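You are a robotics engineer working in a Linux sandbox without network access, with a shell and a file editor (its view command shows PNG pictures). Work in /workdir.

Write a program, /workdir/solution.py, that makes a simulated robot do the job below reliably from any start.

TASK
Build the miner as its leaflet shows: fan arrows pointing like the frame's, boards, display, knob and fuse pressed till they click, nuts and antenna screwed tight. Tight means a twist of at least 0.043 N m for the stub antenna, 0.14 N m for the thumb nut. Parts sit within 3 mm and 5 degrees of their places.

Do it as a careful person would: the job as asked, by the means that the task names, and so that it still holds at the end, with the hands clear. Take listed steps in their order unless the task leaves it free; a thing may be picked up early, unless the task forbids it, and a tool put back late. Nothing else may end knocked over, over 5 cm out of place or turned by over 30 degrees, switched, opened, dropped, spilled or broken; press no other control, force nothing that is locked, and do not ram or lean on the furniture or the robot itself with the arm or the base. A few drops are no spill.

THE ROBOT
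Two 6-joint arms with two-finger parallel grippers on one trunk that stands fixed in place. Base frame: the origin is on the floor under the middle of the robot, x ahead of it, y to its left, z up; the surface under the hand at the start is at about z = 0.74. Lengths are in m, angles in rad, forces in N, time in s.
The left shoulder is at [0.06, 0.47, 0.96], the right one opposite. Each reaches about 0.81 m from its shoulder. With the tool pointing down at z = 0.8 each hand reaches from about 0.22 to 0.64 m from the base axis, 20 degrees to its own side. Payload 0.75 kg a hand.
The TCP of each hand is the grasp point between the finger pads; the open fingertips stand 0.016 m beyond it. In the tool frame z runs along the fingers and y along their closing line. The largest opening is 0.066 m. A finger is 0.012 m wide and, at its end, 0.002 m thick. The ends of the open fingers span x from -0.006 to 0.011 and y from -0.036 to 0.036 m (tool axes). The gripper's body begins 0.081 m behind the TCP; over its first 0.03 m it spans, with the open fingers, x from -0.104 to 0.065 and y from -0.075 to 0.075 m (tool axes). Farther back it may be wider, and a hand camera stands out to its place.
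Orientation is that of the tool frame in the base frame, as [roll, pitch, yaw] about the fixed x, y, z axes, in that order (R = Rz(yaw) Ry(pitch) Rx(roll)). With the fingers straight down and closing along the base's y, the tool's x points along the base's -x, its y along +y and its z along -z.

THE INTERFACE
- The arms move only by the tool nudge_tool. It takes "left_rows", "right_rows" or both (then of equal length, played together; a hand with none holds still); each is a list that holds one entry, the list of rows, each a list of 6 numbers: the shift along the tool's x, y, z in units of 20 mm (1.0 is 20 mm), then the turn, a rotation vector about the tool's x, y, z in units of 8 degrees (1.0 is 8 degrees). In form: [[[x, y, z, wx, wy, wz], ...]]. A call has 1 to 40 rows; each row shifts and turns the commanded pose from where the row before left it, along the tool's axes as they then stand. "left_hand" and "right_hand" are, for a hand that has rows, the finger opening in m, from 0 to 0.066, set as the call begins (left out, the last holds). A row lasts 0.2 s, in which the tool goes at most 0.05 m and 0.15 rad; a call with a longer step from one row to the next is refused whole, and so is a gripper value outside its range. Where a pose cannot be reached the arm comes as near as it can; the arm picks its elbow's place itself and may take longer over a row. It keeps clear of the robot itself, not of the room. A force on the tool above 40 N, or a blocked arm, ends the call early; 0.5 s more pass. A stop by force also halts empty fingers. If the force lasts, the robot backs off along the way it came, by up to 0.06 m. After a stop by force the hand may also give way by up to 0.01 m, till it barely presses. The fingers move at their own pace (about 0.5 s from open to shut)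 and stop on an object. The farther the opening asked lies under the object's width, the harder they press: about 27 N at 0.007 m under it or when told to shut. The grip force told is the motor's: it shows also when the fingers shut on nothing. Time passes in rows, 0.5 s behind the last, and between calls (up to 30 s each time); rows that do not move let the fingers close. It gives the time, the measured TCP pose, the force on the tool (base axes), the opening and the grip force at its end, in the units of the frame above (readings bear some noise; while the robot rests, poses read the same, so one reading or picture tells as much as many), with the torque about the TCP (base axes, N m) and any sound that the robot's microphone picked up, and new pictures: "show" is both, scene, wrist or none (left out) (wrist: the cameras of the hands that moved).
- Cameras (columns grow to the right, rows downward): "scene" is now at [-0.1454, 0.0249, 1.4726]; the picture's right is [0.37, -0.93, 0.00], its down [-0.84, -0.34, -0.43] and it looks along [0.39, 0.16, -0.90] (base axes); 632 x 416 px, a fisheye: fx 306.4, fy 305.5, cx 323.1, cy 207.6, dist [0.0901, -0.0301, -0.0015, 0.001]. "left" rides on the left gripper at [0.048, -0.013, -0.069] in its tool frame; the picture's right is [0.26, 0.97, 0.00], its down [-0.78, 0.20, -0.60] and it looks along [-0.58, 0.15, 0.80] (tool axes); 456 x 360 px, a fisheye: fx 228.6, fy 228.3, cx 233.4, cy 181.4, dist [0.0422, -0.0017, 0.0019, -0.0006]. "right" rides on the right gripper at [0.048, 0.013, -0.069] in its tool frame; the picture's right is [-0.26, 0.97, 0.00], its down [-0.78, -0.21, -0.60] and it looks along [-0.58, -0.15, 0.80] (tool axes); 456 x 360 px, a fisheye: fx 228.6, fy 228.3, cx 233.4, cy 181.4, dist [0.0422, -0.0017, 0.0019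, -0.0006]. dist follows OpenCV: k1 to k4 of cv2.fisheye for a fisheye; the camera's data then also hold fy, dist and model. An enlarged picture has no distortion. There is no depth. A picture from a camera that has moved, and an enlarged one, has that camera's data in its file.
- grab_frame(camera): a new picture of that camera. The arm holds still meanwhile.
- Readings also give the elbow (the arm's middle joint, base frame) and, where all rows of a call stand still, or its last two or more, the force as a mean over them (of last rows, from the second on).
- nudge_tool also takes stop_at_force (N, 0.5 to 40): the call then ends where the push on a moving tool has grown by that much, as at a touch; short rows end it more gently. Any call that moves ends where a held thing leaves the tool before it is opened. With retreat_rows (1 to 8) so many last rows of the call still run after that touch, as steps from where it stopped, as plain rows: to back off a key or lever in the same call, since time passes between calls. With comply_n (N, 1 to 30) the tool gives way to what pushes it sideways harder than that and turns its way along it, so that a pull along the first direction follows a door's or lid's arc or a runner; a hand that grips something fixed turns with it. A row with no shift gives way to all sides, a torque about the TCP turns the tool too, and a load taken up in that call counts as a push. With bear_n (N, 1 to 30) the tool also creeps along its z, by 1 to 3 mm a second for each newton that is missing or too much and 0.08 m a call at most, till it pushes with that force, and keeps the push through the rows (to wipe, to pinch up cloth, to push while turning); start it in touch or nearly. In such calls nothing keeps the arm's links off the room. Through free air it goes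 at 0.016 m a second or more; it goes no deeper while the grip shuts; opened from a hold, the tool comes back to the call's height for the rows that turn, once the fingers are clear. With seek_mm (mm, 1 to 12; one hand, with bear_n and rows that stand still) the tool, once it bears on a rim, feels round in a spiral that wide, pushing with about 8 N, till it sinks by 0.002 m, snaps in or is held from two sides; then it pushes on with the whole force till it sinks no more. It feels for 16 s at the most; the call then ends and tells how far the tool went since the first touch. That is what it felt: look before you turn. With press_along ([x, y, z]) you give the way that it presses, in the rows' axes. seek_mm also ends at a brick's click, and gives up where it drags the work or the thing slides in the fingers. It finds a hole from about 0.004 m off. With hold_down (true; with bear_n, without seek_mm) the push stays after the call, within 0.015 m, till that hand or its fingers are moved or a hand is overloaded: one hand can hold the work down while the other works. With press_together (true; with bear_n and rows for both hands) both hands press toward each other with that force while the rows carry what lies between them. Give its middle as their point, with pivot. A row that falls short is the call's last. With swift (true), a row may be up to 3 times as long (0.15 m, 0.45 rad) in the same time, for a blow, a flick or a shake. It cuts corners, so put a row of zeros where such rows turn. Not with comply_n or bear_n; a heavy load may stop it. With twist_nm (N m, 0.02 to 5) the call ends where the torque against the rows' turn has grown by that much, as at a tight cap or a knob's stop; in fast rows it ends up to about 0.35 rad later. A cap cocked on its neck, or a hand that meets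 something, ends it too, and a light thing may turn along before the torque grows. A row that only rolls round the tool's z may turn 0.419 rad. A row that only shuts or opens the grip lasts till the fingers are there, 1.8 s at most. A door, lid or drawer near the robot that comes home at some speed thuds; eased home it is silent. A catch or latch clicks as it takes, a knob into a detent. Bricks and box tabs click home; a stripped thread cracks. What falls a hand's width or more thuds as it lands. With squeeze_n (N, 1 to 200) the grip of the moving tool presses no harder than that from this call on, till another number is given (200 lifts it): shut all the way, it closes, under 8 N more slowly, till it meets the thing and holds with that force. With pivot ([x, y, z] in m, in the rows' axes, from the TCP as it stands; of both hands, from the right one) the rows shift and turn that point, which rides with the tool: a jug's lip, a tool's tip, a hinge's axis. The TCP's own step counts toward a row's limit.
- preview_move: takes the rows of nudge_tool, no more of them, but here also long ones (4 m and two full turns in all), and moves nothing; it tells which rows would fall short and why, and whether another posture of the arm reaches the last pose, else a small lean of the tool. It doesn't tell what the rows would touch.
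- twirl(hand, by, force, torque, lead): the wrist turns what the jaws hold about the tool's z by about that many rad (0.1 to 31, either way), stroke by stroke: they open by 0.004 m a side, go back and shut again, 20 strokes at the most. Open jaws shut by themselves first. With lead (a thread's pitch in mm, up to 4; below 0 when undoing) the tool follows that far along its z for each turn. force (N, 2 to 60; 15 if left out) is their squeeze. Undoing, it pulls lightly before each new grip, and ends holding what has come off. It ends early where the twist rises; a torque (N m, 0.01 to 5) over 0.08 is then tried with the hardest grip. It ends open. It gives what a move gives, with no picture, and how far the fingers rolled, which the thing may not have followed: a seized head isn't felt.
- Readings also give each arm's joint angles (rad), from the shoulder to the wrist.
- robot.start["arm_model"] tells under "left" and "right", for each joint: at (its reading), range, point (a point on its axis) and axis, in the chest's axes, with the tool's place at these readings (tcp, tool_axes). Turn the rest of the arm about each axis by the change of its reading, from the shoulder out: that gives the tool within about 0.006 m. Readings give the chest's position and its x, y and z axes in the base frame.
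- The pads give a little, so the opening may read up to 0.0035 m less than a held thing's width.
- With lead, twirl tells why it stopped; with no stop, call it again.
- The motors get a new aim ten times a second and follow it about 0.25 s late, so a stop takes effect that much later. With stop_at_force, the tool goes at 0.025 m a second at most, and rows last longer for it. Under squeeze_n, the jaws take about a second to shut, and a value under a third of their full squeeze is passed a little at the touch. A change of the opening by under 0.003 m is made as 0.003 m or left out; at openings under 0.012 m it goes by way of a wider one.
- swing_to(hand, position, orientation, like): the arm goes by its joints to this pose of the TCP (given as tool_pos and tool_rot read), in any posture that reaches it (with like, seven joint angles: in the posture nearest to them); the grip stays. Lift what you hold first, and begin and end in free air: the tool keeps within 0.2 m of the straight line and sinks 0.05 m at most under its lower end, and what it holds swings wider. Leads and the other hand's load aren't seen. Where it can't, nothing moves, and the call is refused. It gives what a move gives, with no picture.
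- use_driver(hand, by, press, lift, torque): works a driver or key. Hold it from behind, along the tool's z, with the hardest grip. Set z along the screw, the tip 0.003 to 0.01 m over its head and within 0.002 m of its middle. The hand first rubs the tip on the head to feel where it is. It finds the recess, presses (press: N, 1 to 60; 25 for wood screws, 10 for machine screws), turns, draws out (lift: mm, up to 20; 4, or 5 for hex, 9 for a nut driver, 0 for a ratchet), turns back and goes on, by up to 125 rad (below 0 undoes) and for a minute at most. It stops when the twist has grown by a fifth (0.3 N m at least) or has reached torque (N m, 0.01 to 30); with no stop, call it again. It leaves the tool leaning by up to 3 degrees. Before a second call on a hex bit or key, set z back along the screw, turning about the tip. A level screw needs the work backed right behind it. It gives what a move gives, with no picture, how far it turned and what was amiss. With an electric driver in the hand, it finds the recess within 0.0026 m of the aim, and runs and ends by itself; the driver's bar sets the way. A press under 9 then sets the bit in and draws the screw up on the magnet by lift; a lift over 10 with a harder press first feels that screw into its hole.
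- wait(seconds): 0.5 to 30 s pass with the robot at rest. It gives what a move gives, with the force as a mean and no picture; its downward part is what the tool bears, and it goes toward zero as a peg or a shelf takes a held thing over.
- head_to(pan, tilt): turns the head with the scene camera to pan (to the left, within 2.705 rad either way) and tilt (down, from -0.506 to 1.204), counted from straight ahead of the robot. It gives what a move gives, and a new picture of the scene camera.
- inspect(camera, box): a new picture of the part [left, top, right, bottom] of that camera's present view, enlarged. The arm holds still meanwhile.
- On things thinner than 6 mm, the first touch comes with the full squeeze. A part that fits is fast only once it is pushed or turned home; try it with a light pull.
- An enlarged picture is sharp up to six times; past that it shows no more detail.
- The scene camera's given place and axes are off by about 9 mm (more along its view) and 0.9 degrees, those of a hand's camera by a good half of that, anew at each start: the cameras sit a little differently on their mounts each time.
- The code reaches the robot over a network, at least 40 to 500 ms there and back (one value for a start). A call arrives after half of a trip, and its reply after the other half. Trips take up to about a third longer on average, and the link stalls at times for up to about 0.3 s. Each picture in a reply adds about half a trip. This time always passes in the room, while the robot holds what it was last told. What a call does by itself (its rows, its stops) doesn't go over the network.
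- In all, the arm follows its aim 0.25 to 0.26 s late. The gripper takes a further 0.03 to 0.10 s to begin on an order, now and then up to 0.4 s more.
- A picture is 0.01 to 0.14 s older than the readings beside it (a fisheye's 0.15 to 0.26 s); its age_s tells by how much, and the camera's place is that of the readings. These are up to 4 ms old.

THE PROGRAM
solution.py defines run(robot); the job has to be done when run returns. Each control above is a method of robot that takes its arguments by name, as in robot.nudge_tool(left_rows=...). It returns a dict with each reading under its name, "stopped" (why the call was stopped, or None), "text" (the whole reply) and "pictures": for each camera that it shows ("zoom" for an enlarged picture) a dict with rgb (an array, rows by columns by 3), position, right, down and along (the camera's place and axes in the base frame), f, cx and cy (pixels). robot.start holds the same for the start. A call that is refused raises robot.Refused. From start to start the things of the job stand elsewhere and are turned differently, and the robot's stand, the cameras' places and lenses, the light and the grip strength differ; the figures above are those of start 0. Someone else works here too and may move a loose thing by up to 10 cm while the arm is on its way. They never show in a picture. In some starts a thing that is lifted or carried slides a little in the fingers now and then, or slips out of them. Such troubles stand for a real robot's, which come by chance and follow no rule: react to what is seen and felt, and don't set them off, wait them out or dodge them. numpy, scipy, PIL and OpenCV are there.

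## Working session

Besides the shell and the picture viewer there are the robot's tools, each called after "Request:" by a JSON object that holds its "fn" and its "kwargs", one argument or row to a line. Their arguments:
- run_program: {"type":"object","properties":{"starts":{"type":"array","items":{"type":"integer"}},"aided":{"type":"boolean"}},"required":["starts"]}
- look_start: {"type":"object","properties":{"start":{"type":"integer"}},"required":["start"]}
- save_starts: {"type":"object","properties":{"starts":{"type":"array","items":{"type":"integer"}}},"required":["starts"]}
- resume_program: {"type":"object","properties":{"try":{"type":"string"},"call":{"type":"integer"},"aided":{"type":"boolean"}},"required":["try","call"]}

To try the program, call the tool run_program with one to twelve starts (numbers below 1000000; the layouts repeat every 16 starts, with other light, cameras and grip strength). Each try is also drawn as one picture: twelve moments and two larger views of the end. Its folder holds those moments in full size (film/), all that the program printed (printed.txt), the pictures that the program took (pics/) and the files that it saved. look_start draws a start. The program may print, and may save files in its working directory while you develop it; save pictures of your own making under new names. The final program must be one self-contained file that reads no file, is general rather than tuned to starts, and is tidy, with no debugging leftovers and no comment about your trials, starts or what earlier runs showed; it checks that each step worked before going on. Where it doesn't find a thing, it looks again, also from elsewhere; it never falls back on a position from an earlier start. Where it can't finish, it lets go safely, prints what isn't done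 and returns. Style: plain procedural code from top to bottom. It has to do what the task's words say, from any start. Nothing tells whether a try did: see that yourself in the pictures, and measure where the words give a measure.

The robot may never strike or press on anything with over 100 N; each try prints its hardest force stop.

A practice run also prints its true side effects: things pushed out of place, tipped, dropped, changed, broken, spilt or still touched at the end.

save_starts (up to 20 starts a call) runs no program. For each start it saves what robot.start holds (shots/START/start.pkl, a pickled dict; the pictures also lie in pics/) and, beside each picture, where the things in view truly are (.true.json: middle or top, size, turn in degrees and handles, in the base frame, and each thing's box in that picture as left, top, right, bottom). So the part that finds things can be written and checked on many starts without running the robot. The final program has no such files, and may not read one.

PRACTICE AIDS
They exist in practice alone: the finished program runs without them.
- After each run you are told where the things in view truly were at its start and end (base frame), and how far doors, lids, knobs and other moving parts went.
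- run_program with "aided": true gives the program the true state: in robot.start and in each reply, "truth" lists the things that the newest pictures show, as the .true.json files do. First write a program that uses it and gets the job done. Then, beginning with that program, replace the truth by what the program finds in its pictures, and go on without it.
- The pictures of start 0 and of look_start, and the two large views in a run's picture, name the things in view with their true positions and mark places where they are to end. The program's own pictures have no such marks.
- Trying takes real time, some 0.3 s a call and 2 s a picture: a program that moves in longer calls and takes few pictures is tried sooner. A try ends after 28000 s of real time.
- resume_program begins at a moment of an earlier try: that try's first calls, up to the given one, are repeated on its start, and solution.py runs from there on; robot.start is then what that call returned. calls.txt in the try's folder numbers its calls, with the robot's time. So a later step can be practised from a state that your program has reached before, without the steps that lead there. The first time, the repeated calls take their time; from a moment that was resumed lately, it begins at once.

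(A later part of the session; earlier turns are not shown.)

```bash
cd /workdir && cat src/75_handle.py
```

```text
# ---------------------------------------------------------------- picking up and setting down

def look_at(job, arm, thing):
    """Where a loose thing is, by the camera of the hand that is over it."""
    k = thing.kind
    height, level = (1.5, 0.7) if thing.rack or on_table(k, thing.T) is not thing.T else (3.5, 6)
    shot, T = shoot(job, arm.eye, apply(thing.T, thing.model.outline), 9), thing.T
    for slack in (12, 4) if shot else ():
        item = sought(thing.model, T, spread((slack / 2, slack / 2, height), (level, level, slack / 2)), slack)
        locate(job, arm, [shot], [item], known_things(job, [thing]))
        T = item.T
        if slack < 5 and item.score > 0.33 + 0.1 * min(norm(item.step[:3]) / MM, 1):
            turned = T @ at(R=rz(np.pi))
            return turned if k.name == "fan" and fits_better(shot, k.model, T, turned, shot.hands) else T
    forget(job, thing)
    shot = shoot(job, arm.eye, thing.T[:3, 3], 120)
    if shot:
        add_missing(job, sort_colours(shot))
    raise Trouble("the %s is not where it was" % k.name)


def widest_opening(job, arm, T, width, most=20):
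    """How wide the fingers are best opened about a thing at the tool pose T."""
    scene = obstacles(job)
    openings = [min(o, 66) for o in np.linspace(width + most, least_opening(width), 5)]
    rooms = [distances(carried(T, hand_dots(arm.side, round(o))[0]), scene).min() for o in openings]
    return next(o for o, room in zip(openings, rooms) if room > min(4 * MM, max(rooms) - 0.3 * MM))


def way_out(T):
    """The direction nearest to straight up in which the fingers slide off a thing."""
    return unit(UP - T[2, 1] * T[:3, 1])


def descend(job, arm, T, way, opening):
    """Brings the open fingers round a thing to the tool pose T, after lining them up `way` millimetres before it."""
    tips = FINGERTIPS[:3, 3] + np.array([[-10, 0, 0], [10, 0, 0]]) * MM
    line(job, arm, shifted(T, (way + 10 * unit(way)) * MM), opening=opening)
    arm.bias = np.zeros(6)
    arrive(job, arm, shifted(T, way * MM), tips, 1.2)
    free = arm.force[2]
    for k in range(3):
        glide(job, arm, posture(arm, moved(T, arm.bias)))
        aside, over = lack(arm, T, tips)
        log('    descend', k, round(over, 1), round(aside, 1), round(arm.force[2] - free))  #D
        if arm.force[2] > free + 10 and over < 2:
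            return ease_off(job, arm, arm.q)
        if k == 2 or (aside < 1.6 and -1.2 < over < 0.9):
            return
        arm.bias = np.clip(arm.bias + 0.8 * gap(tool(arm), T), -MOST_BIAS, MOST_BIAS)
        nudge(job, arm, way)


def sidle(job, arm, T):
    """Brings the widest opening round a flat thing that only just fits: one finger pushes it along as the other comes down."""
    def stage_at(aside, roll):
        return raised(T @ FINGERTIPS @ at(y=33 + aside, R=rx(roll * DEG)) @ at(y=-33) @ inv(FINGERTIPS), -0.6)

    descend(job, arm, stage_at(4, 6), 12 * UP, 66)
    for aside, roll in ((-3, 6), (-5, 3), (-7, 0)):
        line(job, arm, moved(stage_at(aside, roll), arm.bias), pace=1)


def shut_on(job, arm, k, g, T, way):
    """Shuts the fingers on a part that they should hold by grasp number g at the tool pose T, or backs away empty."""
    actual, opening = gap(pose(), inv(T) @ tool(arm)), arm.opening
    set_fingers(job, arm, 0)
    log('  gripped', k.name, round(arm.opening, 1), 'of', k.widths[g], arm.squeeze, mmdeg(actual))  #D
    if not max(k.widths[g] - 4.5, 0.35) < arm.opening < k.widths[g] * (1 if k.fine[g] else 1.04) + 1.5:
        let_go(job, arm, opening, norm(way), unit(way))
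        raise Trouble("the fingers missed the %s" % k.name)
    arm.width, arm.grasp, arm.tries = k.widths[g], g, 0
    arm.grip = inv(k.grasps[g] @ moved(pose(), actual * (1, 0, 1, 0, 1, 0)))


def take_hold(job, plan):
    """Brings a hand to a loose thing and shuts the fingers on it."""
    arm, thing, k = plan.arm, plan.thing, plan.thing.kind
    grasp, width, height, before = k.grasps[plan.grasp], k.widths[plan.grasp], clearance(thing), thing.T
    T = thing.T @ plan.start @ grasp
    over = posture(arm, shifted(T, height * MM * way_out(T)))
    make_way(job, arm, [over, posture(arm, T)])
    travel(job, arm, over, calm=True, opening=widest_opening(job, arm, true_tool(arm, over), width, 45))
    seen = look_at(job, arm, thing)
    shift = gap(before, seen)
    if thing.rack:
        move_group([thing.rack] + racked(job, thing.rack), shifted(thing.rack.T, shift[:3]))
    thing.T = on_table(k, seen)
    if len(k.turns) > 2:
        seen = pose(seen[:3, 3], exp_rot(np.cross(before[:3, 2], thing.T[:3, 2])) @ before[:3, :3])
    elif thing.rack:
        seen = pose(seen[:3, 3], rz(heading(seen)))
    elif not k.fine[plan.grasp]:
        seen = pose(seen[:3, 3], thing.T[:3, :3])
    T = seen @ plan.start @ grasp
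    if norm(shift[3:]) > 45 * DEG or np.isinf(strain(arm, T)):
        raise Trouble("the %s lies otherwise than it seemed to" % k.name)
    skew = norm(np.cross(grasp[:3, 1], (plan.start @ grasp)[:3, 1])) * (len(k.turns) <= 2)
    if width > 63:
        sidle(job, arm, T)
    else:
        opening = widest_opening(job, arm, shifted(T, (thing.T - seen)[:3, 3]), width + 24 * skew)
        descend(job, arm, T, (height - 15) * way_out(T), opening)
    shut_on(job, arm, k, plan.grasp, T, height * way_out(T))


def stays_behind(job, arm, holder):
    """Lifts the hand a little and looks whether the holder stays on the table. If that is not seen, the hand goes back down."""
    start, scores = true_tool(arm, arm.goal), []
    line(job, arm, raised(start, 20), pace=6, calm=True)
    shots = [shoot(job, eye, apply(holder.T, holder.model.outline), 30) for eye in (job.head, arm.eye)]
    for height in (0, 20):
        item = sought(holder.model, raised(holder.T, height), spread((4, 4, 1.5), (2, 2, 4)), 14)
        locate(job, arm, [s for s in shots if s], [item])
        scores.append(item.score * (abs(item.step[2]) < 6 * MM))
    log('  holder stays/rises', scores)  #D
    stays = scores[0] > max(scores[1], 0.35)
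    if not stays:
        line(job, arm, raised(start, -1), pace=3)
    return stays


def pick(job, plan):
    arm, thing, holder = plan.arm, plan.thing, holder_of(job, plan.thing)
    if thing.kind.blocks and sum(failures(a, thing.kind).sum() for a in job.arms) > 1:
        thing.tumbled = True
    arm.failed[thing.name, plan.grasp] += 1
    try:
        take_hold(job, plan)
    except Trouble:
        if thing.tumbled:
            forget(job, thing)
        raise
    if holder and not stays_behind(job, arm, holder):
        let_go(job, arm, arm.width + 16, clearance(thing))
        raise Trouble("the %s is stuck in its holder" % thing.name)
    arm.failed[thing.name, plan.grasp] -= 1
    arm.held, thing.state, thing.rack = thing, "held", None
    lift_clear(job, arm, 38)


def lift_clear(job, arm, least):
    """Raises a hand straight up, by `least` millimetres or as much more as it takes to be free."""
    heights = np.arange(least, 125, 12)
    postures = posture(arm, raised(true_tool(arm, arm.goal), heights))
    room = np.where(leeway(arm, postures) > -0.05, np.minimum(arm_room(job, arm, postures), 9 * MM), -np.inf)
    if heights[room.argmax()]:
        line(job, arm, raised(true_tool(arm, arm.goal), heights[room.argmax()]), pace=6)


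def draw_rack(job, plan, shift):
    """Slides a rack over the table by one of the parts that stand in it."""
    arm, rack = plan.arm, plan.thing.rack
    take_hold(job, plan)
    start = tool(arm)
    line(job, arm, shifted(true_tool(arm, arm.goal), shift), pace=2.5)
    move_group([rack] + racked(job, rack), shifted(rack.T, (tool(arm) - start)[:3, 3]))
    let_go(job, arm, least_opening(arm.width), clearance(plan.thing))


def let_go(job, arm, opening, mm, way=None):
    """Opens the fingers and takes them so many millimetres away: upward, unless another `way` is given."""
    arm.held = None
    set_fingers(job, arm, opening, rows=3)
    line(job, arm, shifted(tool(arm), mm * MM * (way_out(tool(arm)) if way is None else way)), pace=6)


def in_hand(arm, looseness=1):
    doubt = spread((2 * looseness, 1, 2 * looseness), (1, 3 * looseness, 1), tool(arm)[:3, :3])
    return sought(arm.held.model, tool(arm) @ arm.grip, doubt, 6 * looseness)


def set_down(job, plan):
    arm, thing, spot = plan.arm, plan.thing, plan.spot
    over = posture(arm, raised(spot, 28) @ inv(arm.grip))
    make_way(job, arm, [over, posture(arm, spot @ inv(arm.grip))])
    travel(job, arm, over, pace=1.0, calm=True)
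    part = in_hand(arm)
    shots = [shoot(job, eye, apply(part.T, thing.model.outline)) for eye in (arm.eye, job.head)]
    locate(job, arm, [s for s in shots if s], [part])
    if part.score > 0.4:
        arm.grip = inv(tool(arm)) @ part.T
    T = spot @ inv(arm.grip)
    sunk = max(0, (true_tool(arm, arm.goal) - tool(arm))[2, 3] / MM)
    line(job, arm, raised(T, 6 + sunk), raised(T, sunk - 4), pace=4)
    line(job, arm, raised(T, -3), pace=2)
    thing.T, thing.state = pose((*(tool(arm) @ arm.grip)[:2, 3], spot[2, 3]), spot[:3, :3]), "loose"
    let_go(job, arm, widest_opening(job, arm, T, arm.width, 14), clearance(thing))


def hand_over(job, plan):
    """Passes a part from the hand that holds it to the other one, in mid air."""
    giver, taker, thing, k = plan.arm, other(job, plan.arm), plan.thing, plan.thing.kind
    hold, height = plan.turned @ k.grasps[plan.next_grasp], clearance(thing)
    opening, offer = least_opening(k.widths[plan.next_grasp] + 5), posture(giver, plan.meeting @ inv(giver.grip))
    make_way(job, giver, [offer])
    travel(job, giver, offer, pace=1.0, calm=True)
    if not passes(job, taker, posture(taker, plan.meeting @ hold @ at(z=-height - 30)), calm=True, opening=opening + 20):
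        raise Trouble("there is no free way for the %s arm" % taker.name)
    stage(job, 'meet')  #D
    for looseness, back in ((3, height), (1, None)):
        part = in_hand(giver, looseness)
        part.cov += spread(1.5, 0.5)
        shots = [shoot(job, eye, apply(part.T, k.model.outline), 14) for eye in (giver.eye, job.head, taker.eye)]
        locate(job, taker, [s for s in shots if s], [part])
        if part.score < 0.35:
            raise Trouble("the %s is not seen in the hand" % k.name)
        giver.grip, T = inv(tool(giver)) @ part.T, part.T @ hold
        if back:
            line(job, taker, T @ at(z=-back), calm=True)
    descend(job, taker, T, (15 - height) * T[:3, 2], opening)
    shut_on(job, taker, k, plan.next_grasp, T, -height * T[:3, 2])
    taker.held = thing
    let_go(job, giver, least_opening(giver.width + 5), 40, -tool(giver)[:3, 2])
    passes(job, giver, PARKED)


def shove(job, plan):
    """Pushes a thing over the table. It has to be found again afterwards."""
    arm, over = plan.arm, posture(plan.arm, raised(plan.behind, 40))
    make_way(job, arm, [over, posture(arm, shifted(plan.behind, plan.shift))])
    travel(job, arm, over, opening=0)
    descend(job, arm, plan.behind, 15 * UP, 0)
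    forget(job, plan.thing)
    line(job, arm, moved(shifted(plan.behind, plan.shift), arm.bias), pace=3)
    line(job, arm, shifted(plan.behind, 0.9 * plan.shift + 40 * MM * UP), pace=6)


# ---------------------------------------------------------------- fitting a part

def measure(job, work, part, slack):
    """Looks at a part and at its seat with all three cameras. Gives the part's pose on the seat."""
    k, base = work.thing.kind, work.base
    mouth = raised(work.local @ work.seat, min(k.depth, max(0, (part.T - work.local @ work.seat)[2, 3] / MM)))
    points = np.vstack([apply(part.T, k.model.outline), apply(mouth, k.model.outline[::2])])
    shots = [shoot(job, eye, points, 26) for eye in (other(job, work.arm).eye, job.head, work.arm.eye)]
    others = [t for t in miner(job) if t is not work.thing]
    whole = model([s for t in others if t is base or t.kind.base == base.name for s in placed(t.model, inv(base.T) @ t.T)])
    around = [(t.model, t.T) for t in others if t is not base and t.kind.base != base.name]
    target = sought(whole, base.T, spread((slack / 3, slack / 3, 1), (0.3, 0.3, slack / 6)), slack)
    for _ in range(2):
        locate(job, work.arm, [s for s in shots if s], [part, target], around)
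        if max(norm(item.step[:3]) / MM + norm(item.step[3:]) / DEG for item in (part, target)) < 2.5:
            break
        part.slack = target.slack = 3
    job.doubt = 4 if target.score > 0.36 else 10
    if target.score <= 0.36:
        raise Trouble("the %s is not where it was" % base.name)
    move_group(miner(job), target.T @ inv(base.on_frame))
    work.local = target.T
    return inv(work.local @ work.seat) @ part.T


def measure_held(job, work):
    """Finds how the part sits in the hand, where it may have slid, and gives its pose on the seat."""
    arm, k = work.arm, work.thing.kind
    for looseness in (1, 3):
        part = in_hand(arm, looseness)
        placed_at = measure(job, work, part, job.doubt)
        if part.score > 0.5:
            break
    if part.score < 0.33:
        raise Trouble("the %s is not seen in the hand" % k.name)
    log('  grip change', mmdeg(gap(pose(), inv(tool(arm) @ arm.grip) @ part.T)), 'on seat', mmdeg(gap(pose(), placed_at)))  #D
    if len(k.turns) > 2:
        upright = (tool(arm) @ arm.grip)[:3, :3]
        turned = log_rot(upright.T @ part.T[:3, :3])
        part.T = pose(part.T[:3, 3], upright @ exp_rot(turned * (1, 1, 0) * (norm(turned[:2]) > (6 if k.twist else 3) * DEG)))
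    arm.grip = inv(tool(arm)) @ part.T
    return placed_at


def over_seat(work, mm):
    """The tool pose that holds the part so high over its seat."""
    return raised(work.local @ work.seat, mm) @ inv(work.arm.grip)


def pin_errors(k, placed_at):
    """How far the worst pin is beside its place, and how high the highest is over it, in millimetres."""
    error = (apply(placed_at, k.pins) - k.pins) / MM
    return norm(error[:, :2]).max(), error[:, 2].max()


def has_entered(k, placed_at):
    aside, height = pin_errors(k, placed_at)
    log('  poked', aside, height - k.depth)  #D
    return aside < min(1.8, 0.2 + 0.8 * (k.depth - height)) and height < k.depth - 0.8


def dip_in(job, work, offset):
    """Lines the held part up over its seat and dips it in gently. Tells whether it is seen to have entered."""
    arm, k = work.arm, work.thing.kind
    gripping = k.push and k.depth < 20
    dip = 1.5 if gripping else 4.5 if k.depth > 20 else 3
    T = shifted(over_seat(work, k.depth + 2.5), offset)
    arrive(job, arm, T, apply(arm.grip, k.pins), 0.5)
    nudge(job, arm, ((T - tool(arm))[2, 3] / MM - 2.5 - dip) * UP)
    if gripping:
        bear(job, arm, arm.q, -9 * UP, rest=2)
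    log('  poke', offset / MM, pin_errors(k, inv(work.local @ work.seat) @ tool(arm) @ arm.grip), arm.force)  #D
    return has_entered(k, measure_held(job, work))


def goes_home(job, work):
    """Takes a part that has entered down to its seat, unless it is screwed there. Tells whether it got there."""
    k = work.thing.kind
    if k.twist:
        return True
    rest = lower(job, work, k.drop)
    return rest < 9 and press(job, work) if k.push else rest < 2.4


def insert(job, work):
    """Puts the held part in, feeling round for the place if it does not go in where it is seen to belong.

    If it enters but keeps stopping short, it is left there to be taken in another grasp."""
    arm, thing, k = work.arm, work.thing, work.thing.kind
    arm.bias, balks = np.zeros(6), 0
    for attempt, radius in enumerate((0, 0, 0, 0, 0.8, 0.8, 0.8, 1.2, 1.2, 1.5, 1.5)):
        entered = dip_in(job, work, radius * MM * rz(2.4 * attempt)[0])
        if entered and goes_home(job, work):
            return
        balks += entered
        if entered and balks > 1 and has_entered(k, measure_held(job, work)):
            thing.T, thing.state, thing.rack = work.base.T @ inv(work.local) @ tool(arm) @ arm.grip, "loose", miner(job)[0]
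            let_go(job, arm, least_opening(arm.width), max(clearance(thing), 40))
            break
        rise = (over_seat(work, k.depth + 7) - tool(arm))[2, 3] / MM
        line(job, arm, raised(true_tool(arm, arm.goal), rise), pace=5, calm=entered)
        if entered:
            measure_held(job, work)
    arm.failed[k.name, arm.grasp] += 3
    raise Trouble("the %s does not go in" % k.name)


def lower(job, work, height):
    """Slides the held part down in its guides. Gives how much it lacks of being `height` over its seat."""
    arm = work.arm
    while True:
        left = (tool(arm) - over_seat(work, height))[2, 3] / MM
        step = min(left, 22)
        if left < 0.6:
            return left
        glide(job, arm, posture(arm, moved(over_seat(work, height + left - step - 0.5), arm.bias)))
        rest = (tool(arm) - over_seat(work, height))[2, 3] / MM
        log('  lower', round(left, 1), '->', round(rest, 1), mmdeg(gap(over_seat(work, height), tool(arm))), arm.force)  #D
        if step == left or rest > left - step + 5:
            return rest


def press(job, work):
    """Pushes down, harder and harder, till it clicks. Tells whether it has."""
    arm, start = work.arm, tool(work.arm)

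    def sunk():
        return posture(arm, raised(start, (tool(arm) - start)[2, 3] / MM))

    for force in np.arange(10, work.thing.kind.push + 1, 6):
        bear(job, arm, sunk(), -force * UP, rest=2)
        log('  press', force, mmdeg(gap(start, tool(arm))), arm.force, job.clicks > work.clicks)  #D
        if not arm.sure or job.clicks > work.clicks:
            break
    ease_off(job, arm, sunk())
    return job.clicks > work.clicks


def rolled(arm, q, angle):
    """The posture q with the wrist at `angle`, counted in the direction that tightens a thread."""
    return np.r_[q[:5], -arm.side * angle]


def hold_down(job, arm, work, busy):
    """Sets a hand's shut fingers on the deck, away from the seat, so that the miner cannot slide or turn.

    Tells whether there was room for that."""
    spots = [(x, y, 2) for x in (-76, -50, 0, 50, 76) for y in (-36, -12, 12)] + [(x, 30, 27.9) for x in (-26, 26)]
    spots = apply(work.local, np.array(spots) * MM)
    n, yaw, lean = (a.ravel() for a in np.meshgrid(range(len(spots)), np.arange(0, 360, 20) * DEG, np.arange(-45, 46, 15) * DEG))
    T = pose(spots[n] + 5 * MM * np.abs(np.sin(lean))[:, None] * UP, pointing_down(yaw, lean)) @ inv(FINGERTIPS)
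    cost = np.maximum(strain(arm, T), strain(arm, raised(T, 30))) + (0.15 / norm(spots[n] - (work.local @ work.seat)[:3, 3])) ** 2
    away = norm((T @ at(z=-120))[:, :2, 3] - (work.local @ work.seat)[:2, 3])
    order = [i for i in np.argsort(cost) if np.isfinite(cost[i]) and away[i] > 0.15]
    for first in range(0, len(order), 40):
        batch = T[order[first:first + 40]]
        room = arm_room(job, arm, posture(arm, raised(batch, 10)), 0, busy)
        for press_at in batch[room > 7 * MM][:2]:
            log('  hold down', (inv(work.local) @ press_at @ FINGERTIPS)[:3, 3] / MM, press_at[:3, 2], room.max() / MM, first)  #D
            set_fingers(job, arm, 0, rows=2)
            over = posture(arm, raised(press_at, 30))
            if passes(job, arm, over) or (passes(job, arm, PARKED) and passes(job, arm, over)):
                glide(job, arm, posture(arm, raised(press_at, 6)))
                glide(job, arm, posture(arm, raised(press_at, -2)))
                bear(job, arm, arm.q, -12 * UP)
                return True
    log('  NO HELPER')  #D
    passes(job, arm, PARKED)
    return False


def on_thread(work, place):
    """The pose of the part that is being screwed down, on the upright axis through `place`."""
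    k = work.thing.kind
    height = max(k.run - work.thread.turned, 0) * k.pitch / (2 * np.pi)
    return raised(pose((*place[:2, 3], (work.local @ work.seat)[2, 3])), height)


def round_thread(work, place, angle):
    """The tool pose that holds that part with the wrist at `angle`."""
    yaw = heading(true_tool(work.arm, rolled(work.arm, work.arm.q, angle)))
    return on_thread(work, place) @ at(R=rz(yaw)) @ work.thing.kind.grasps[0]


def grip_on_thread(job, work, place, angle):
    """Lowers the open fingers round a part that is on its thread near `place`, and shuts them. Gives its pose."""
    arm, k = work.arm, work.thing.kind
    for attempt in range(3):
        part = sought(k.model, on_thread(work, place), spread((3, 3, 0.7 + attempt), 0.3), 8 + 4 * attempt)
        shots = [shoot(job, eye, apply(part.T, k.model.outline), 14) for eye in (arm.eye, job.head)[:attempt + 1]]
        locate(job, arm, [s for s in shots if s], [part])
        if part.score > 0.35:
            break
    else:
        raise Trouble("the %s is not seen on its thread" % k.name)
    height = (part.T - work.local @ work.seat)[2, 3] / MM
    if height > 2:
        work.thread.turned = min(work.thread.turned, k.run - (height - 2) * 2 * np.pi / k.pitch)
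    log('    nut off home', (part.T - work.local @ work.seat)[:3, 3] / MM)  #D
    arrive(job, arm, round_thread(work, part.T, angle), FINGERTIPS[None, :3, 3], 1.3)
    set_fingers(job, arm, 0, rows=3)
    arm.width, arm.grip = k.widths[0], inv(k.grasps[0])
    if arm.opening < arm.width - 3:
        raise Trouble("the fingers missed the %s" % k.name)
    return part.T


def grip_again(job, work, angle):
    """Lets go of that part, turns the wrist back to `angle` over it, and takes it again. Gives its pose."""
    arm, place = work.arm, tool(work.arm) @ work.arm.grip
    set_fingers(job, arm, arm.width + 18, rows=2)
    nudge(job, arm, 13 * UP)
    glide(job, arm, posture(arm, moved(raised(round_thread(work, place, angle), 13), arm.bias)))
    return grip_on_thread(job, work, place, angle)


def turn_on(job, work, place, step):
    """Turns the gripped part on by an angle, about the upright through `place`. Gives the twist that the wrist then feels."""
    arm = work.arm
    work.thread.turned += step
    glide(job, arm, posture(arm, moved(raised(round_thread(work, place, step - arm.side * arm.goal[5]), -1), arm.bias)))
    log('    turned', round(work.thread.turned, 1), arm.twist, arm.opening, arm.force)  #D
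    return arm.twist


def runs_free(work):
    return work.thread.turned < work.thing.kind.run - 2.4


def spin_down(job, work, place):
    """Turns the part as far as the wrist goes or the thread surely runs free, and notes the twist of that."""
    step = min(STROKE + work.arm.side * work.arm.goal[5], work.thing.kind.run - 2 - work.thread.turned)
    pieces = int(step / 2) + 1
    work.thread.idle += [turn_on(job, work, place, step / pieces) for _ in range(pieces)]


def tighten(job, work, place):
    """Turns the part on in a few short steps. Tells whether it has resisted, till the pads slipped round it or nearly so."""
    arm, twists = work.arm, []
    while len(twists) < 6 and arm.sure and arm.opening > arm.width - 2.4:
        twists.append(turn_on(job, work, place, 0.45))
        rise = np.interp(work.thread.turned - work.thing.kind.run, (6, 16), (0.07, 0.02))
        if len(twists) > 2 and np.mean(twists[-3:]) > np.clip(np.median(work.thread.idle), 0.04, 0.08) + rise:
            return True
    return False


def screw(job, work):
    """Turns the part in the fingers down its thread till it has resisted the hardest grip twice running."""
    arm, thing, helper, firm = work.arm, work.thing, other(job, work.arm), 0
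    sweep = [rolled(arm, arm.q, angle) for angle in np.linspace(-STROKE, STROKE, 9)]
    make_way(job, arm, sweep)
    arm.held, thing.T, thing.state, thing.rack = None, work.base.T @ work.seat, "loose", miner(job)[0]
    if not work.thread.turned:
        spin_down(job, work, work.local @ work.seat)
    holding = hold_down(job, helper, work, sweep)
    stage(job, 'held', work)  #D
    for _ in range(30):
        if holding and not helper.sure:
            glide(job, helper, helper.goal)
            bear(job, helper, helper.q, -12 * UP)
        if runs_free(work):
            grip_again(job, work, -STROKE)
            spin_down(job, work, work.local @ work.seat)
        else:
            firm = firm + 1 if tighten(job, work, grip_again(job, work, -1.4)) else 0
        if firm == 2:
            break
    set_fingers(job, arm, arm.width + 16, rows=2)
    nudge(job, helper, 30 * UP)
    if firm < 2:
        raise Stuck("the %s does not get tight" % thing.name)


def leave_fitted(job, work):
    """Lets go of a part on its seat and looks whether it stays there."""
    arm, thing, k = work.arm, work.thing, work.thing.kind
    thing.T, thing.on_frame = work.base.T @ work.seat, work.base.on_frame @ work.seat
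    thing.state, thing.place, thing.rack = "fitted", work.place, miner(job)[0]
    let_go(job, arm, widest_opening(job, arm, thing.T @ inv(arm.grip), arm.width, 12), max(clearance(thing), 40))
    top = k.pins * (1, 1, 0) + k.model.high * UP
    for slack in (7, 3):
        part = sought(k.model, work.local @ work.seat, spread(slack / 3, 2), slack)
        placed_at = measure(job, work, part, 10 if k.twist else 4)
        log('  FITTED' if slack > 3 else '  again', k.name, mmdeg(gap(pose(), placed_at)), round(part.score, 2))  #D
        off = norm(apply(placed_at, top) - top).max() / MM
        if k.push or k.twist or (part.score > 0.45 and off < 3 + thing.refits):
            return
        if slack > 3:
            first = part
    if first.score > 0.45:
        thing.T, thing.state, thing.refits = first.T, "loose", thing.refits + 1
        raise Trouble("the %s does not sit right" % k.name)


def new_work(job, plan):
    thing, k = plan.thing, plan.thing.kind
    base = fitted(job, k.base)[0]
    return Record(arm=plan.arm, thing=thing, base=base, local=base.T, place=plan.place, seat=k.seats[plan.place] @ plan.turned,
                  clicks=job.clicks, thread=job.threads.setdefault((k.name, plan.place), Record(turned=0.0, idle=[0.05])))


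def hover(job, work, height, **options):
    """Brings the hand over a seat, and the other hand's camera to where it sees that."""
    arm, k = work.arm, work.thing.kind
    busy = [posture(arm, over_seat(work, mm)) for mm in (height - 2, 0, height / 2, height + 26)]
    make_way(job, arm, busy)
    travel(job, arm, posture(arm, over_seat(work, height + 16)), pace=1.0, rest=0, **options)
    line(job, arm, over_seat(work, height), pace=5, calm=True)
    watch(job, other(job, arm), apply(raised(work.local @ work.seat, k.depth + 5), k.pins), busy)
    stage(job, 'hover', work)  #D


def fit_part(job, plan):
    work = new_work(job, plan)
    plan.arm.tries += 1
    hover(job, work, plan.thing.kind.depth + 14)
    measure_held(job, work)
    insert(job, work)
    if plan.thing.kind.twist:
        work.thread.turned = 0.0
        screw(job, work)
    leave_fitted(job, work)


def screw_on(job, plan):
    """Goes on with a part that has been left on its thread."""
    work, arm, k = new_work(job, plan), plan.arm, plan.thing.kind
    arm.grip, arm.bias = inv(k.grasps[0]), np.zeros(6)
    hover(job, work, clearance(plan.thing), opening=k.widths[0] + 24)
    part = sought(k.model, on_thread(work, work.local @ work.seat), spread(4, 2), 10)
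    if norm(measure(job, work, part, 10)[:2, 3]) > 3 * MM or part.score < 0.35:
        lose(job, plan.thing)
        raise Trouble("the %s is not on its thread" % k.name)
    angle = -arm.side * arm.goal[5]
    line(job, arm, raised(round_thread(work, part.T, angle), 13), pace=5, calm=True)
    grip_on_thread(job, work, part.T, angle)
    screw(job, work)
    leave_fitted(job, work)
```

```bash
cd /workdir && cat src/72_choose.py
```

```text
# ---------------------------------------------------------------- choosing hand, grasp and place

FERRY_COST, NO_PLAN = 5.0, Record(cost=np.inf, action=None)
CELL, CORNER = 2 * MM, np.array([0.0, -0.8])


def strain(arm, T):
    """How awkward it is to hold the tool at the poses T; infinite where the arm cannot."""
    q = posture(arm, T)
    lean, spare = np.arccos(np.clip(-T[..., 2, 2], -1, 1)), leeway(arm, q)
    cost = (lean / (25 * DEG)) ** 2 + (np.maximum(0.95 - q[..., 2], 0) / 0.33) ** 2 + (np.maximum(0.2 - spare, 0) / 0.15) ** 2
    return np.where(spare > 0.02, cost, np.inf)


def least_opening(width):
    return np.clip(width + 7, 13, 66)


def hold_costs(arm, k, places, above, scene=None, usable=True):
    """The cost of each grasp (columns) of a part at each place (rows) and `above` it, with its room in the scene."""
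    cost = np.full((len(places), len(k.grasps)), np.inf)
    for g in np.flatnonzero(usable & np.isfinite(k.extra) & ((places[:, 2, :3] @ k.grasps[:, :3, 2].T).min(0) < -0.4)):
        T = places @ k.grasps[g]
        cost[:, g] = strain(arm, np.array([T, raised(T, above)])).max(0)
    for width in np.unique(k.widths) if scene is not None else ():
        i, g = np.nonzero(np.isfinite(cost) & (k.widths == width))
        if len(i):
            room = hand_room(arm, places[i] @ k.grasps[g], least_opening(width), scene)
            cost[i, g] += np.where(room > 0.1 * MM, (np.maximum(3 * MM - room, 0) / (3 * MM)) ** 2, np.inf)
    return cost + k.extra


def clearance(thing):
    """How high over its grasp the hand has to be for the fingertips to pass over a thing."""
    return (thing.model.high[2] - (thing.kind.grasps[0] @ FINGERTIPS)[2, 3]) / MM + 20 + 8 * thing.tumbled


DEPTHS = np.r_[-42, -28, -16, -9.8:4.5, 5.4, 7, 9, 12]
STEEP_LEANS = (0, -20, 20, -35, 35, -46, 46, -58, 58)


def pinch_sites(k, T):
    """Where the fingers can shut on a part at the pose T.

    Gives the width, the part's pose in axes that have y across it and z upward, and x, top and bottom in these."""
    for axes, *sides in k.blocks:
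        low, high = np.reshape(sides, (3, 2)).T
        for across in np.eye(3)[["xyz".index(axis) for axis in axes]]:
            up = unit(T[2, :3] * (1 - across) + 1e-9 * np.roll(across, 1))
            R = np.array([np.cross(across, up), across, up])
            points = (np.array(list(product(*np.linspace(low, high, 25).T))) - (low + high) / 2) @ R.T
            reach = points[:, 0].max()
            for x in reach * np.array([0, -0.8, 0.8, -0.33, 0.33][:1 + 2 * (reach > 12) + 2 * (reach > 40)]):
                heights = points[np.abs(points[:, 0] - x) < 3, 2]
                yield across @ (high - low), pose(R=R) @ at(*-(low + high) / 2), x, heights.max(), heights.min()


def with_pinches(job, name, T, scene):
    """A sort of part with more grasps, which suit the way it lies at the pose T and go as deep as there is room."""
    k, holds = KINDS[name], []
    for width, lying, x, top, bottom in pinch_sites(k, T):
        depths = DEPTHS[DEPTHS < top - bottom + 6]
        ways = np.array([[G for G, *_ in grasps(width, x, 0, top - depth, ALONG_Y, STEEP_LEANS, lying=lying)]
                         for depth in depths])
        for way in ways.swapaxes(0, 1):
            depth = 0
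            if (T @ way[0])[2, 2] < -0.4:
                round_hand = hand_room(job.arms[0], T @ way, least_opening(width), scene)
                from_part = distances(carried(way, hand_dots(1, round(width + 1))[0]), [(k.model, pose())]).min(-1)
                depth = max(depths[np.logical_and.accumulate((round_hand > 0.4 * MM) & (from_part > -0.3 * MM))], default=0)
            G = way[np.argmax(depths == depth)]
            off_centre = abs(lying[0, :3] @ ((G @ FINGERTIPS)[:3, 3] - k.model.middle)) / (40 * MM)
            holds.append((G, width, False, 2 + off_centre + (max(5 - depth, 0) / 1.5) ** 2 if depth > 1 else np.inf))
    fields = ("grasps", "widths", "fine", "extra")
    more = {field: np.concatenate([vars(k)[field], values]) for field, values in zip(fields, zip(*holds))}
    log('  pinches', name, Counter([round(h[1], 1) for h in holds if np.isfinite(h[3])]))  #D
    return Record(**{**vars(k), **more, "off_table": {}})


SKEWS = np.array([0, 18, -18, 36, -36]) * DEG


def starts(thing):
    """The turns in which a thing can be taken. A small one may also be taken askew, as it swings round between the fingers."""
    k = thing.kind
    if thing.rack or len(k.turns) > 2 or norm(k.model.high - k.model.low) > 0.1:
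        return k.turns
    pivots = (thing.T @ k.turns @ k.grasps[0] @ FINGERTIPS)[:, :3, 3]
    return np.concatenate([inv(thing.T) @ pose(pivots, rz(a)) @ pose(-pivots) @ thing.T @ k.turns for a in SKEWS])


def failures(arm, k):
    """How often each grasp has failed. They count against it, so that a new try goes differently."""
    return np.array([arm.failed[k.name, g] for g in range(len(k.grasps))])


def holder_of(job, thing):
    """The holder in which a fuse stands, if any. A fuse that sits tight there is taken by its ends, from the side."""
    upright = thing.name == "fuse" and tilt(thing.T) < 10 * DEG
    return next((t for t in loose(job, "holder") if upright and distances(thing.T[:3, 3], [(t.model, t.T)]) < 3 * MM), None)


def pick_costs(job, arm, thing, scene=None):
    """The cost of each grasp (columns) of a thing in each of its starts (rows)."""
    k = thing.kind
    if thing.state == "held":
        return np.where((np.arange(len(k.grasps)) == arm.grasp) & (arm.held is thing), 0, np.inf)[None]
    scene = obstacles(job, [thing]) if scene is None else scene
    costs = hold_costs(arm, k, thing.T @ starts(thing), clearance(thing), scene)
    skews = np.abs(SKEWS[np.arange(len(costs)) // len(k.turns), None])
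    costs += np.where((skews > 0) & (k.widths > 12), np.inf, skews / (5 * DEG))
    if not on_its_end(thing):
        costs[1:, len(KINDS[k.name].grasps):] = np.inf
    if holder_of(job, thing):
        costs += 20 * ((k.widths < 12) | (k.grasps[:, 2, 2] < -0.8) | ~k.fine)
    return costs + 2 * failures(arm, k)


def cramp(arm, k, T):
    """The cost of fitting a part with the arm nearly stretched out, or with the hand too near the stand to push."""
    corners = hand_model(arm.side, 20).corners[-32:]
    room = distances(carried(raised(T, -k.push), corners), [(STAND, pose())]).min(-1)
    return (np.maximum(12 * MM - room, 0) / (10 * MM)) ** 2 + (np.maximum(0.8 - posture(arm, T)[:, 2], 0) / 0.1) ** 2


def seat_costs(arm, k, seats, scene=None):
    """The cost of each grasp (last axis) in each turn of a part on each of the seats."""
    places = raised(seats[:, None] @ k.turns, k.drop)
    usable = k.fine & ((k.twist == 0) | (k.grasps[:, 2, 2] < -0.999))
    cost = hold_costs(arm, k, places.reshape(-1, 4, 4), k.depth + 14, scene, usable).reshape(len(seats), len(k.turns), -1)
    seat, turn, g = np.nonzero(np.isfinite(cost))
    cost[seat, turn, g] += cramp(arm, k, places[seat, turn] @ k.grasps[g])
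    if k.twist and len(k.turns) > 2:
        cost += np.abs(STROKE - arm.side * posture(arm, places[:, :, None] @ k.grasps)[..., 5]) / 2
    return cost


def free_seats(job, k):
    taken = [t.place for t in fitted(job, k.name)]
    return [n for n in range(len(k.seats)) if n not in taken]


def on_its_thread(thing):
    return bool(thing.rack and thing.kind.twist)


def seats_for(job, thing):
    """The seats that a thing may go to."""
    k = thing.kind
    nearest = norm((fitted(job, k.base)[0].T @ k.seats - thing.T)[:, :3, 3]).argmin()
    return [nearest] if on_its_thread(thing) else free_seats(job, k)


def seat_options(job, arm, thing):
    k = thing.kind
    seats = fitted(job, k.base)[0].T @ k.seats[seats_for(job, thing)]
    return seat_costs(arm, k, seats, obstacles(job, [thing])) + failures(arm, k)


def easiest_pick(job, thing):
    costs = np.array([pick_costs(job, arm, thing) for arm in job.arms])
    arm, start, g = np.unravel_index(costs.argmin(), costs.shape)
    if np.isinf(costs.min()):
        raise Trouble("no hand can take the %s" % thing.name)
    return Record(thing=thing, arm=job.arms[arm], grasp=g, start=starts(thing)[start])


def direct_plan(job, thing):
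    """The easiest way to take a thing to a seat in one go. Each try that has failed in the present hold counts against that."""
    plans = []
    for arm in job.arms:
        picks, seats = pick_costs(job, arm, thing), seat_options(job, arm, thing)
        picks += 3 * arm.tries ** 2 * (arm.held is thing)
        g = (picks.min(0) + 1.5 * seats.min((0, 1))).argmin()
        place, turned = np.unravel_index(seats[..., g].argmin(), seats.shape[:2])
        plans.append(Record(thing=thing, arm=arm, grasp=g, cost=picks[:, g].min() + 1.5 * seats[..., g].min(),
                            start=starts(thing)[picks[:, g].argmin()], action=screw_on if on_its_thread(thing) else fit_part,
                            place=seats_for(job, thing)[place], turned=thing.kind.turns[turned]))
    return cheapest(plans)


def table_map(scene):
    """How far each cell of the table is from the things of a scene."""
    free = np.ones((500, 800), np.uint8)
    for m, T in scene:
        cells = np.round((apply(T, m.outline)[:, :2] - CORNER) / CELL).astype(np.int32)
        cv2.fillConvexPoly(free, cv2.convexHull(cells[:, ::-1].copy()), 0)
    return cv2.distanceTransform(free, cv2.DIST_L2, 5) * CELL


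def footprint_room(table, m, places):
    sides = [np.linspace(a, b, int((b - a) / (12 * MM)) + 2) for a, b in zip(m.low, m.high)]
    points = np.array(np.meshgrid(sides[0], sides[1], sides[2][[0, -1]])).reshape(3, -1).T
    cells = np.round((carried(places, points)[..., :2] - CORNER) / CELL).astype(int)
    return table[tuple(np.moveaxis(np.clip(cells, 0, np.array(table.shape) - 1), -1, 0))].min(-1)


def table_spots(xs, ys, turns):
    x, y, yaw = (a.ravel() for a in np.meshgrid(xs, ys, np.arange(turns) * 2 * np.pi / turns))
    return pose(np.c_[x, y, np.full(len(x), TABLE)], rz(yaw))


def off_table(side, k, level):
    """Which grasps of a part keep the hand off the table. `level` is that row of the part's pose which gives heights."""
    if (side, *level) not in k.off_table:
        hands = (hand_dots(side, round(least_opening(width))) for width in k.widths)
        k.off_table[(side, *level)] = np.array([(apply(G, dots) @ level[:3] + level[3] - extra).min() > TABLE + 0.1 * MM
                                                for G, (dots, extra) in zip(k.grasps, hands)])
    return k.off_table[(side, *level)]


def spot_costs(arm, thing, spots, scene=None, usable=True):
    """The cost of each grasp (columns) of a thing on each spot (rows) of the table, which is taken as bare without a scene."""
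    usable = usable & off_table(arm.side, thing.kind, spots[0, 2].round(5))
    return hold_costs(arm, thing.kind, spots, clearance(thing), scene, usable)


def crowding(room):
    return (np.maximum(55 * MM - room, 0) / (25 * MM)) ** 2


def ferry_plan(job, thing, spots, later, reserved=()):
    """The easiest way to set a thing down on one of the spots; later(spots, scene) is what each will cost afterwards."""
    scene = obstacles(job, [thing]) + list(reserved)
    room, on_deck = footprint_room(table_map(scene), thing.model, spots), spots[:, 2, 3] > DECK_TOP - 5 * MM
    awkward = np.where(on_deck, 7, crowding(room)) + 2 * norm(spots[:, :2, 3] - thing.T[:2, 3])
    spots, awkward = spots[on_deck | (room > 14 * MM)], awkward[on_deck | (room > 14 * MM)]
    picks = [(arm, pick_costs(job, arm, thing)) for arm in job.arms]
    picks = [(arm, costs) for arm, costs in picks if np.isfinite(costs).any() and len(spots)]
    options, extra = [], later(spots, None) + awkward if picks else 0
    for arm, costs in picks:
        both = costs.min(0) + spot_costs(arm, thing, spots, None, np.isfinite(costs.min(0)))
        options += [(least, n, arm, costs) for n, least in enumerate(both.min(1) + extra)]
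    best = NO_PLAN
    for count, (least, n, arm, costs) in enumerate(sorted(options, key=lambda o: o[0])):
        if least >= best.cost - 0.3 or count > (3000 if best is NO_PLAN else 150):
            break
        cost = costs.min(0) + spot_costs(arm, thing, spots[n:n + 1], scene, np.isfinite(costs.min(0)))[0] + awkward[n]
        cost += later(spots[n:n + 1], scene) if cost.min() < best.cost else 0
        if cost.min() < best.cost:
            g = cost.argmin()
            best = Record(thing=thing, arm=arm, grasp=g, start=starts(thing)[costs[:, g].argmin()], cost=cost[g],
                          action=set_down, spot=spots[n])
    return best


def resting_spots(rest):
    return table_spots(np.arange(0.25, 0.58, 0.025), np.arange(-0.45, 0.46, 0.03), 12) @ rest


def staging_spots(job, k):
    """Where a part may wait for a new grasp: on the table, or, if it is small, on one of two bare places of the deck."""
    small = (k.model.high - k.model.low)[:2].max() < 21 * MM
    on_deck = [deck.T @ at(x, y, 2, rz(np.arange(24) * 15 * DEG)) @ k.rests[0]
               for deck in fitted(job, "deck") if small for x, y in ((-58, -6), (50, 8))]
    return np.concatenate([resting_spots(k.rests[0]), *on_deck])


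def some_turns(k):
    return k.turns[::max(len(k.turns) // 6, 1)]


def onward_costs(job, thing, seats):
    """Tells what it costs to take a thing from a spot onward, given the cost of each grasp there for each arm."""
    return lambda spots, scene: np.min([(spot_costs(arm, thing, spots @ turned, scene, np.isfinite(seat)) + 1.5 * seat).min(1)
                                        for arm, seat in zip(job.arms, seats) for turned in some_turns(thing.kind)], axis=0)


def aside_plan(job, thing, reserved=()):
    """The easiest way to put a thing where it is handy and in nobody's way.

    If it cannot be set upright, it is laid so that the next grasp can bring it nearer to that, or at least is easy."""
    k = thing.kind
    plans = [ferry_plan(job, thing, resting_spots(rest), onward_costs(job, thing, (0, 0)), reserved) for rest in k.rests]
    for n, spots in enumerate(map(resting_spots, k.falls if cheapest(plans) is NO_PLAN else ())):
        then, righting = Record(**{**vars(thing), "kind": with_pinches(job, k.name, spots[0], [])}), [30 * len(k.rests)] * 2
        for step, rest in enumerate(k.rests and k.rests + k.falls[:min(n, 1)]):
            costs = [spot_costs(arm, then, resting_spots(rest)).min(0) + 15 * step for arm in job.arms]
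            righting = np.minimum(righting, np.transpose(costs))
        plans.append(ferry_plan(job, thing, spots, onward_costs(job, then, np.transpose(righting)), reserved))
    return cheapest(plans)


def passing_room(mover, hold, width, still, its_hold, its_width):
    """The room that a hand has, on its way to or from a hold on a part, beside the other hand that holds the part."""
    body = [(hand_model(still.side, round(its_width)), its_hold)]
    ways = ((width, 0), (least_opening(width + 5), 0), (least_opening(width + 5), 12), (least_opening(width + 5), 28))
    return min((distances(apply(hold @ at(z=-back), dots), body) - extra).min()
               for dots, extra, back in [(*hand_dots(mover.side, round(opening)), back) for opening, back in ways])


def meeting_costs(arm, T, back):
    """The cost of each tool pose in mid air, to which the hand has to come from its own side and from `back` behind it."""
    cost, facing = np.full(len(T), np.inf), (arm.side * T[:, 1, 2] < -0.1) & (T[:, 2, 2] < 0.2)
    cost[facing] = np.maximum(strain(arm, T[facing]), strain(arm, T[facing] @ at(z=-back)))
    return cost


def handover_plan(job, thing, giver):
    """The easiest way for a hand to pass a thing to the other one, so that this holds it as its seat needs."""
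    k, taker, scene = thing.kind, other(job, giver), obstacles(job, [thing])
    picks, seats = pick_costs(job, giver, thing), seat_options(job, taker, thing).min((0, 1))
    places = np.array(np.meshgrid((0.36, 0.46), (-0.12, 0, 0.12), (0.92, 1.0, 1.08))).reshape(3, -1).T
    meetings = pose(np.repeat(places, 1500, axis=0), Rotation.random(1500 * len(places), random_state=0).as_matrix())
    risk = 10 * (meetings[:, 2, 3] - 0.92) + crowding(footprint_room(table_map(scene), KNOB, meetings)) / 2
    meetings = meetings @ pose(-k.model.middle)
    gives = [(g, meeting_costs(giver, meetings @ k.grasps[g], 40) + picks[:, g].min() + risk)
             for g in np.flatnonzero(np.isfinite(picks.min(0)))]
    takes = [(h, turned, meeting_costs(taker, meetings @ turned @ k.grasps[h], clearance(thing) + 30) + 1.5 * seats[h])
             for h in np.flatnonzero(np.isfinite(seats)) for turned in k.turns if gives]
    best = NO_PLAN
    for (g, give), (h, turned, take) in sorted(product(gives, takes), key=lambda pair: (pair[0][-1] + pair[1][-1]).min()):
        if (give + take).min() >= best.cost:
            break
        holds = (giver, k.grasps[g], k.widths[g]), (taker, turned @ k.grasps[h], k.widths[h])
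        room = min(passing_room(*holds[0], *holds[1]), passing_room(*holds[1], *holds[0]))
        order = np.argsort(give + take)[:30 * (room > 1.5 * MM)]
        cost = (give + take)[order] + (max(12 * MM - room, 0) / (3 * MM)) ** 2
        if len(order) and cost[0] < best.cost:
            cost[np.any([hand_room(arm, meetings[order] @ hold, 66, scene) < 25 * MM for arm, hold, _ in holds], axis=0)] = np.inf
            if cost.min() < best.cost:
                best = Record(thing=thing, arm=giver, grasp=g, start=starts(thing)[picks[:, g].argmin()], cost=cost.min(),
                              action=hand_over, meeting=meetings[order[cost.argmin()]], turned=turned, next_grasp=h)
                best.room = room  #D
    return best


def shove_plan(job, thing):
    """The easiest way to push a thing over the table, with shut fingers, to where there is more room round it."""
    scene, dots, best = obstacles(job, [thing]), apply(thing.T, thing.kind.dots), NO_PLAN
    table, later = table_map(scene), onward_costs(job, thing, (0, 0))
    yaw, lean = (a.ravel() for a in np.meshgrid(np.arange(0, 360, 15) * DEG, np.array(LEANS) * DEG))
    for way in rz(np.arange(0, 360, 15) * DEG)[:, :, 0]:
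        steps = np.arange(0, 71, 10)[:, None] * MM * way
        room = footprint_room(table, thing.model, shifted(thing.T, steps))
        if room.min() < min(room[0] - 2 * MM, 10 * MM):
            continue
        behind = dots.mean(0) + (((dots - dots.mean(0)) @ way).min() - 10 * MM) * way
        T = raised(pose((*behind[:2], TABLE), pointing_down(yaw, lean)), 1 + 5 * np.abs(np.sin(lean))) @ inv(FINGERTIPS)
        outcome = min(later(shifted(thing.T, steps[-2:-1]), scene)[0], 12) + 3 * crowding(room[-2])
        for arm in job.arms:
            cost = outcome + np.max([strain(arm, at_once) for at_once in (raised(T, 40), T, shifted(T, steps[-1]))], axis=0)
            for i in np.argsort(cost)[:np.sum(cost < best.cost)]:
                down = hand_room(arm, raised(T[i], np.array([2, 12, 25, 40])), 0, obstacles(job)).min()
                if down > 2 * MM and hand_room(arm, raised(shifted(T[i], steps), 2), 0, scene).min() > 2 * MM:
                    best = Record(thing=thing, arm=arm, cost=cost[i], action=shove, behind=T[i], shift=steps[-1])
                    break
    return best


def cheapest(plans):
    return min(plans, key=lambda plan: plan.cost, default=NO_PLAN)


def best_plan(job, things):
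    """The easiest next move toward fitting one of these things: straight to a seat, to a handier spot, or to the other hand."""
    plan = cheapest(direct_plan(job, thing) for thing in things)
    for thing in [t for t in things if t.kind.rests and plan.cost > FERRY_COST]:
        seats = [seat_options(job, arm, thing).min((0, 1)) + FERRY_COST / 1.5 for arm in job.arms]
        plan = cheapest([plan, ferry_plan(job, thing, staging_spots(job, thing.kind), onward_costs(job, thing, seats))])
    if np.isinf(plan.cost):
        plan = cheapest(handover_plan(job, thing, arm) for thing in things for arm in job.arms
                        if (thing.tumbled or not thing.kind.rests) and len(thing.kind.turns) <= 2)
    return plan


def seats_on_frame(k):
    return k.seats if k.base == "frame" else seats_on_frame(KINDS[k.base])[0] @ k.seats


def work_costs(job, places):
    """How hard the whole job would be with the frame at each of these places."""
    total = np.zeros(len(places))
    for k in list(KINDS.values())[1:]:
        seats = (places[:, None] @ seats_on_frame(k)).reshape(-1, 4, 4)
        plain = Record(**{**vars(k), "turns": k.turns[:2]})
        costs = 1.5 * np.stack([seat_costs(arm, plain, seats).min(1).reshape(len(places), len(k.seats), -1)
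                                for arm in job.arms], 2)
        picks = [np.array([pick_costs(job, arm, t, []).min(0) for arm in job.arms]) for t in job.things if t.kind is k]
        picks += [np.array([[FERRY_COST], [0.0]])] * (len(k.seats) - len(picks))
        each = [(costs + (np.minimum(p, p.min() + FERRY_COST + 1) if k.rests else p)).min((2, 3)) for p in picks]
        total += np.min([sum(np.minimum(e[:, n], 100) for e, n in zip(each, order))
                         for order in permutations(range(len(k.seats)))], axis=0)
    return total


MINER = model([box(BLACK, -85, 85, -48, 48, 0, 100), box(BLACK, -38, 34, -36, 34, 100, 115),
               box(BLACK, -71, -57, 17, 31, 100, 146)])


def can_take(job, thing, scene, ways=1):
    return sum(np.isfinite(pick_costs(job, arm, thing, scene)).sum() for arm in job.arms) >= ways


def work_place(job, frame):
    """Where the frame is best built on, and the loose parts that have to be moved first. Its own place is the first in line."""
    parts = [t for t in job.things if t is not frame and t.kind and t.kind.rests]
    fixed = obstacles(job, parts + [frame])
    places = table_spots(np.arange(0.26, 0.47, 0.02), np.arange(-0.08, 0.17, 0.02), 24)
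    places = np.r_[frame.T[None], places[footprint_room(table_map(fixed), FRAME, places) > 20 * MM]]
    room = footprint_room(table_map(fixed), FRAME, places)
    near = np.reshape([footprint_room(table_map([(t.model, t.T)]), FRAME, places) for t in parts], (-1, len(places))) < 30 * MM
    near[:, 0] = False
    picks = [pick_costs(job, arm, frame).min(0) for arm in job.arms]
    least = work_costs(job, places) + (np.maximum(45 * MM - room, 0) / (15 * MM)) ** 2 + 4 * near.sum(0)
    least[1:] += 3 + np.min([(p + spot_costs(arm, frame, places[1:])).min(1) for arm, p in zip(job.arms, picks)], axis=0)
    best, handy = NO_PLAN, [can_take(job, t, fixed) for t in parts]
    for n in np.argsort(least)[:60]:
        if least[n] >= best.cost:
            break
        if n and np.isinf([p + spot_costs(arm, frame, places[n:n + 1], fixed) for arm, p in zip(job.arms, picks)]).all():
            continue
        first = [t for t, flags, free in zip(parts, near, handy)
                 if flags[n] or (free and not can_take(job, t, fixed + [(MINER, places[n])], 2))]
        stuck = [t for t in first if not can_take(job, t, fixed + [(FRAME, frame.T)])]
        cost = least[n] + 4 * (len(first) - near[:, n].sum()) + 50 * len(stuck)
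        if cost < best.cost:
            best = Record(cost=cost, T=places[n], new=n > 0, first=first)
    log('work place', best.T[:2, 3], heading(best.T) / DEG, best.cost, 'stay', least[0], [t.name for t in best.first])  #D
    return best
```

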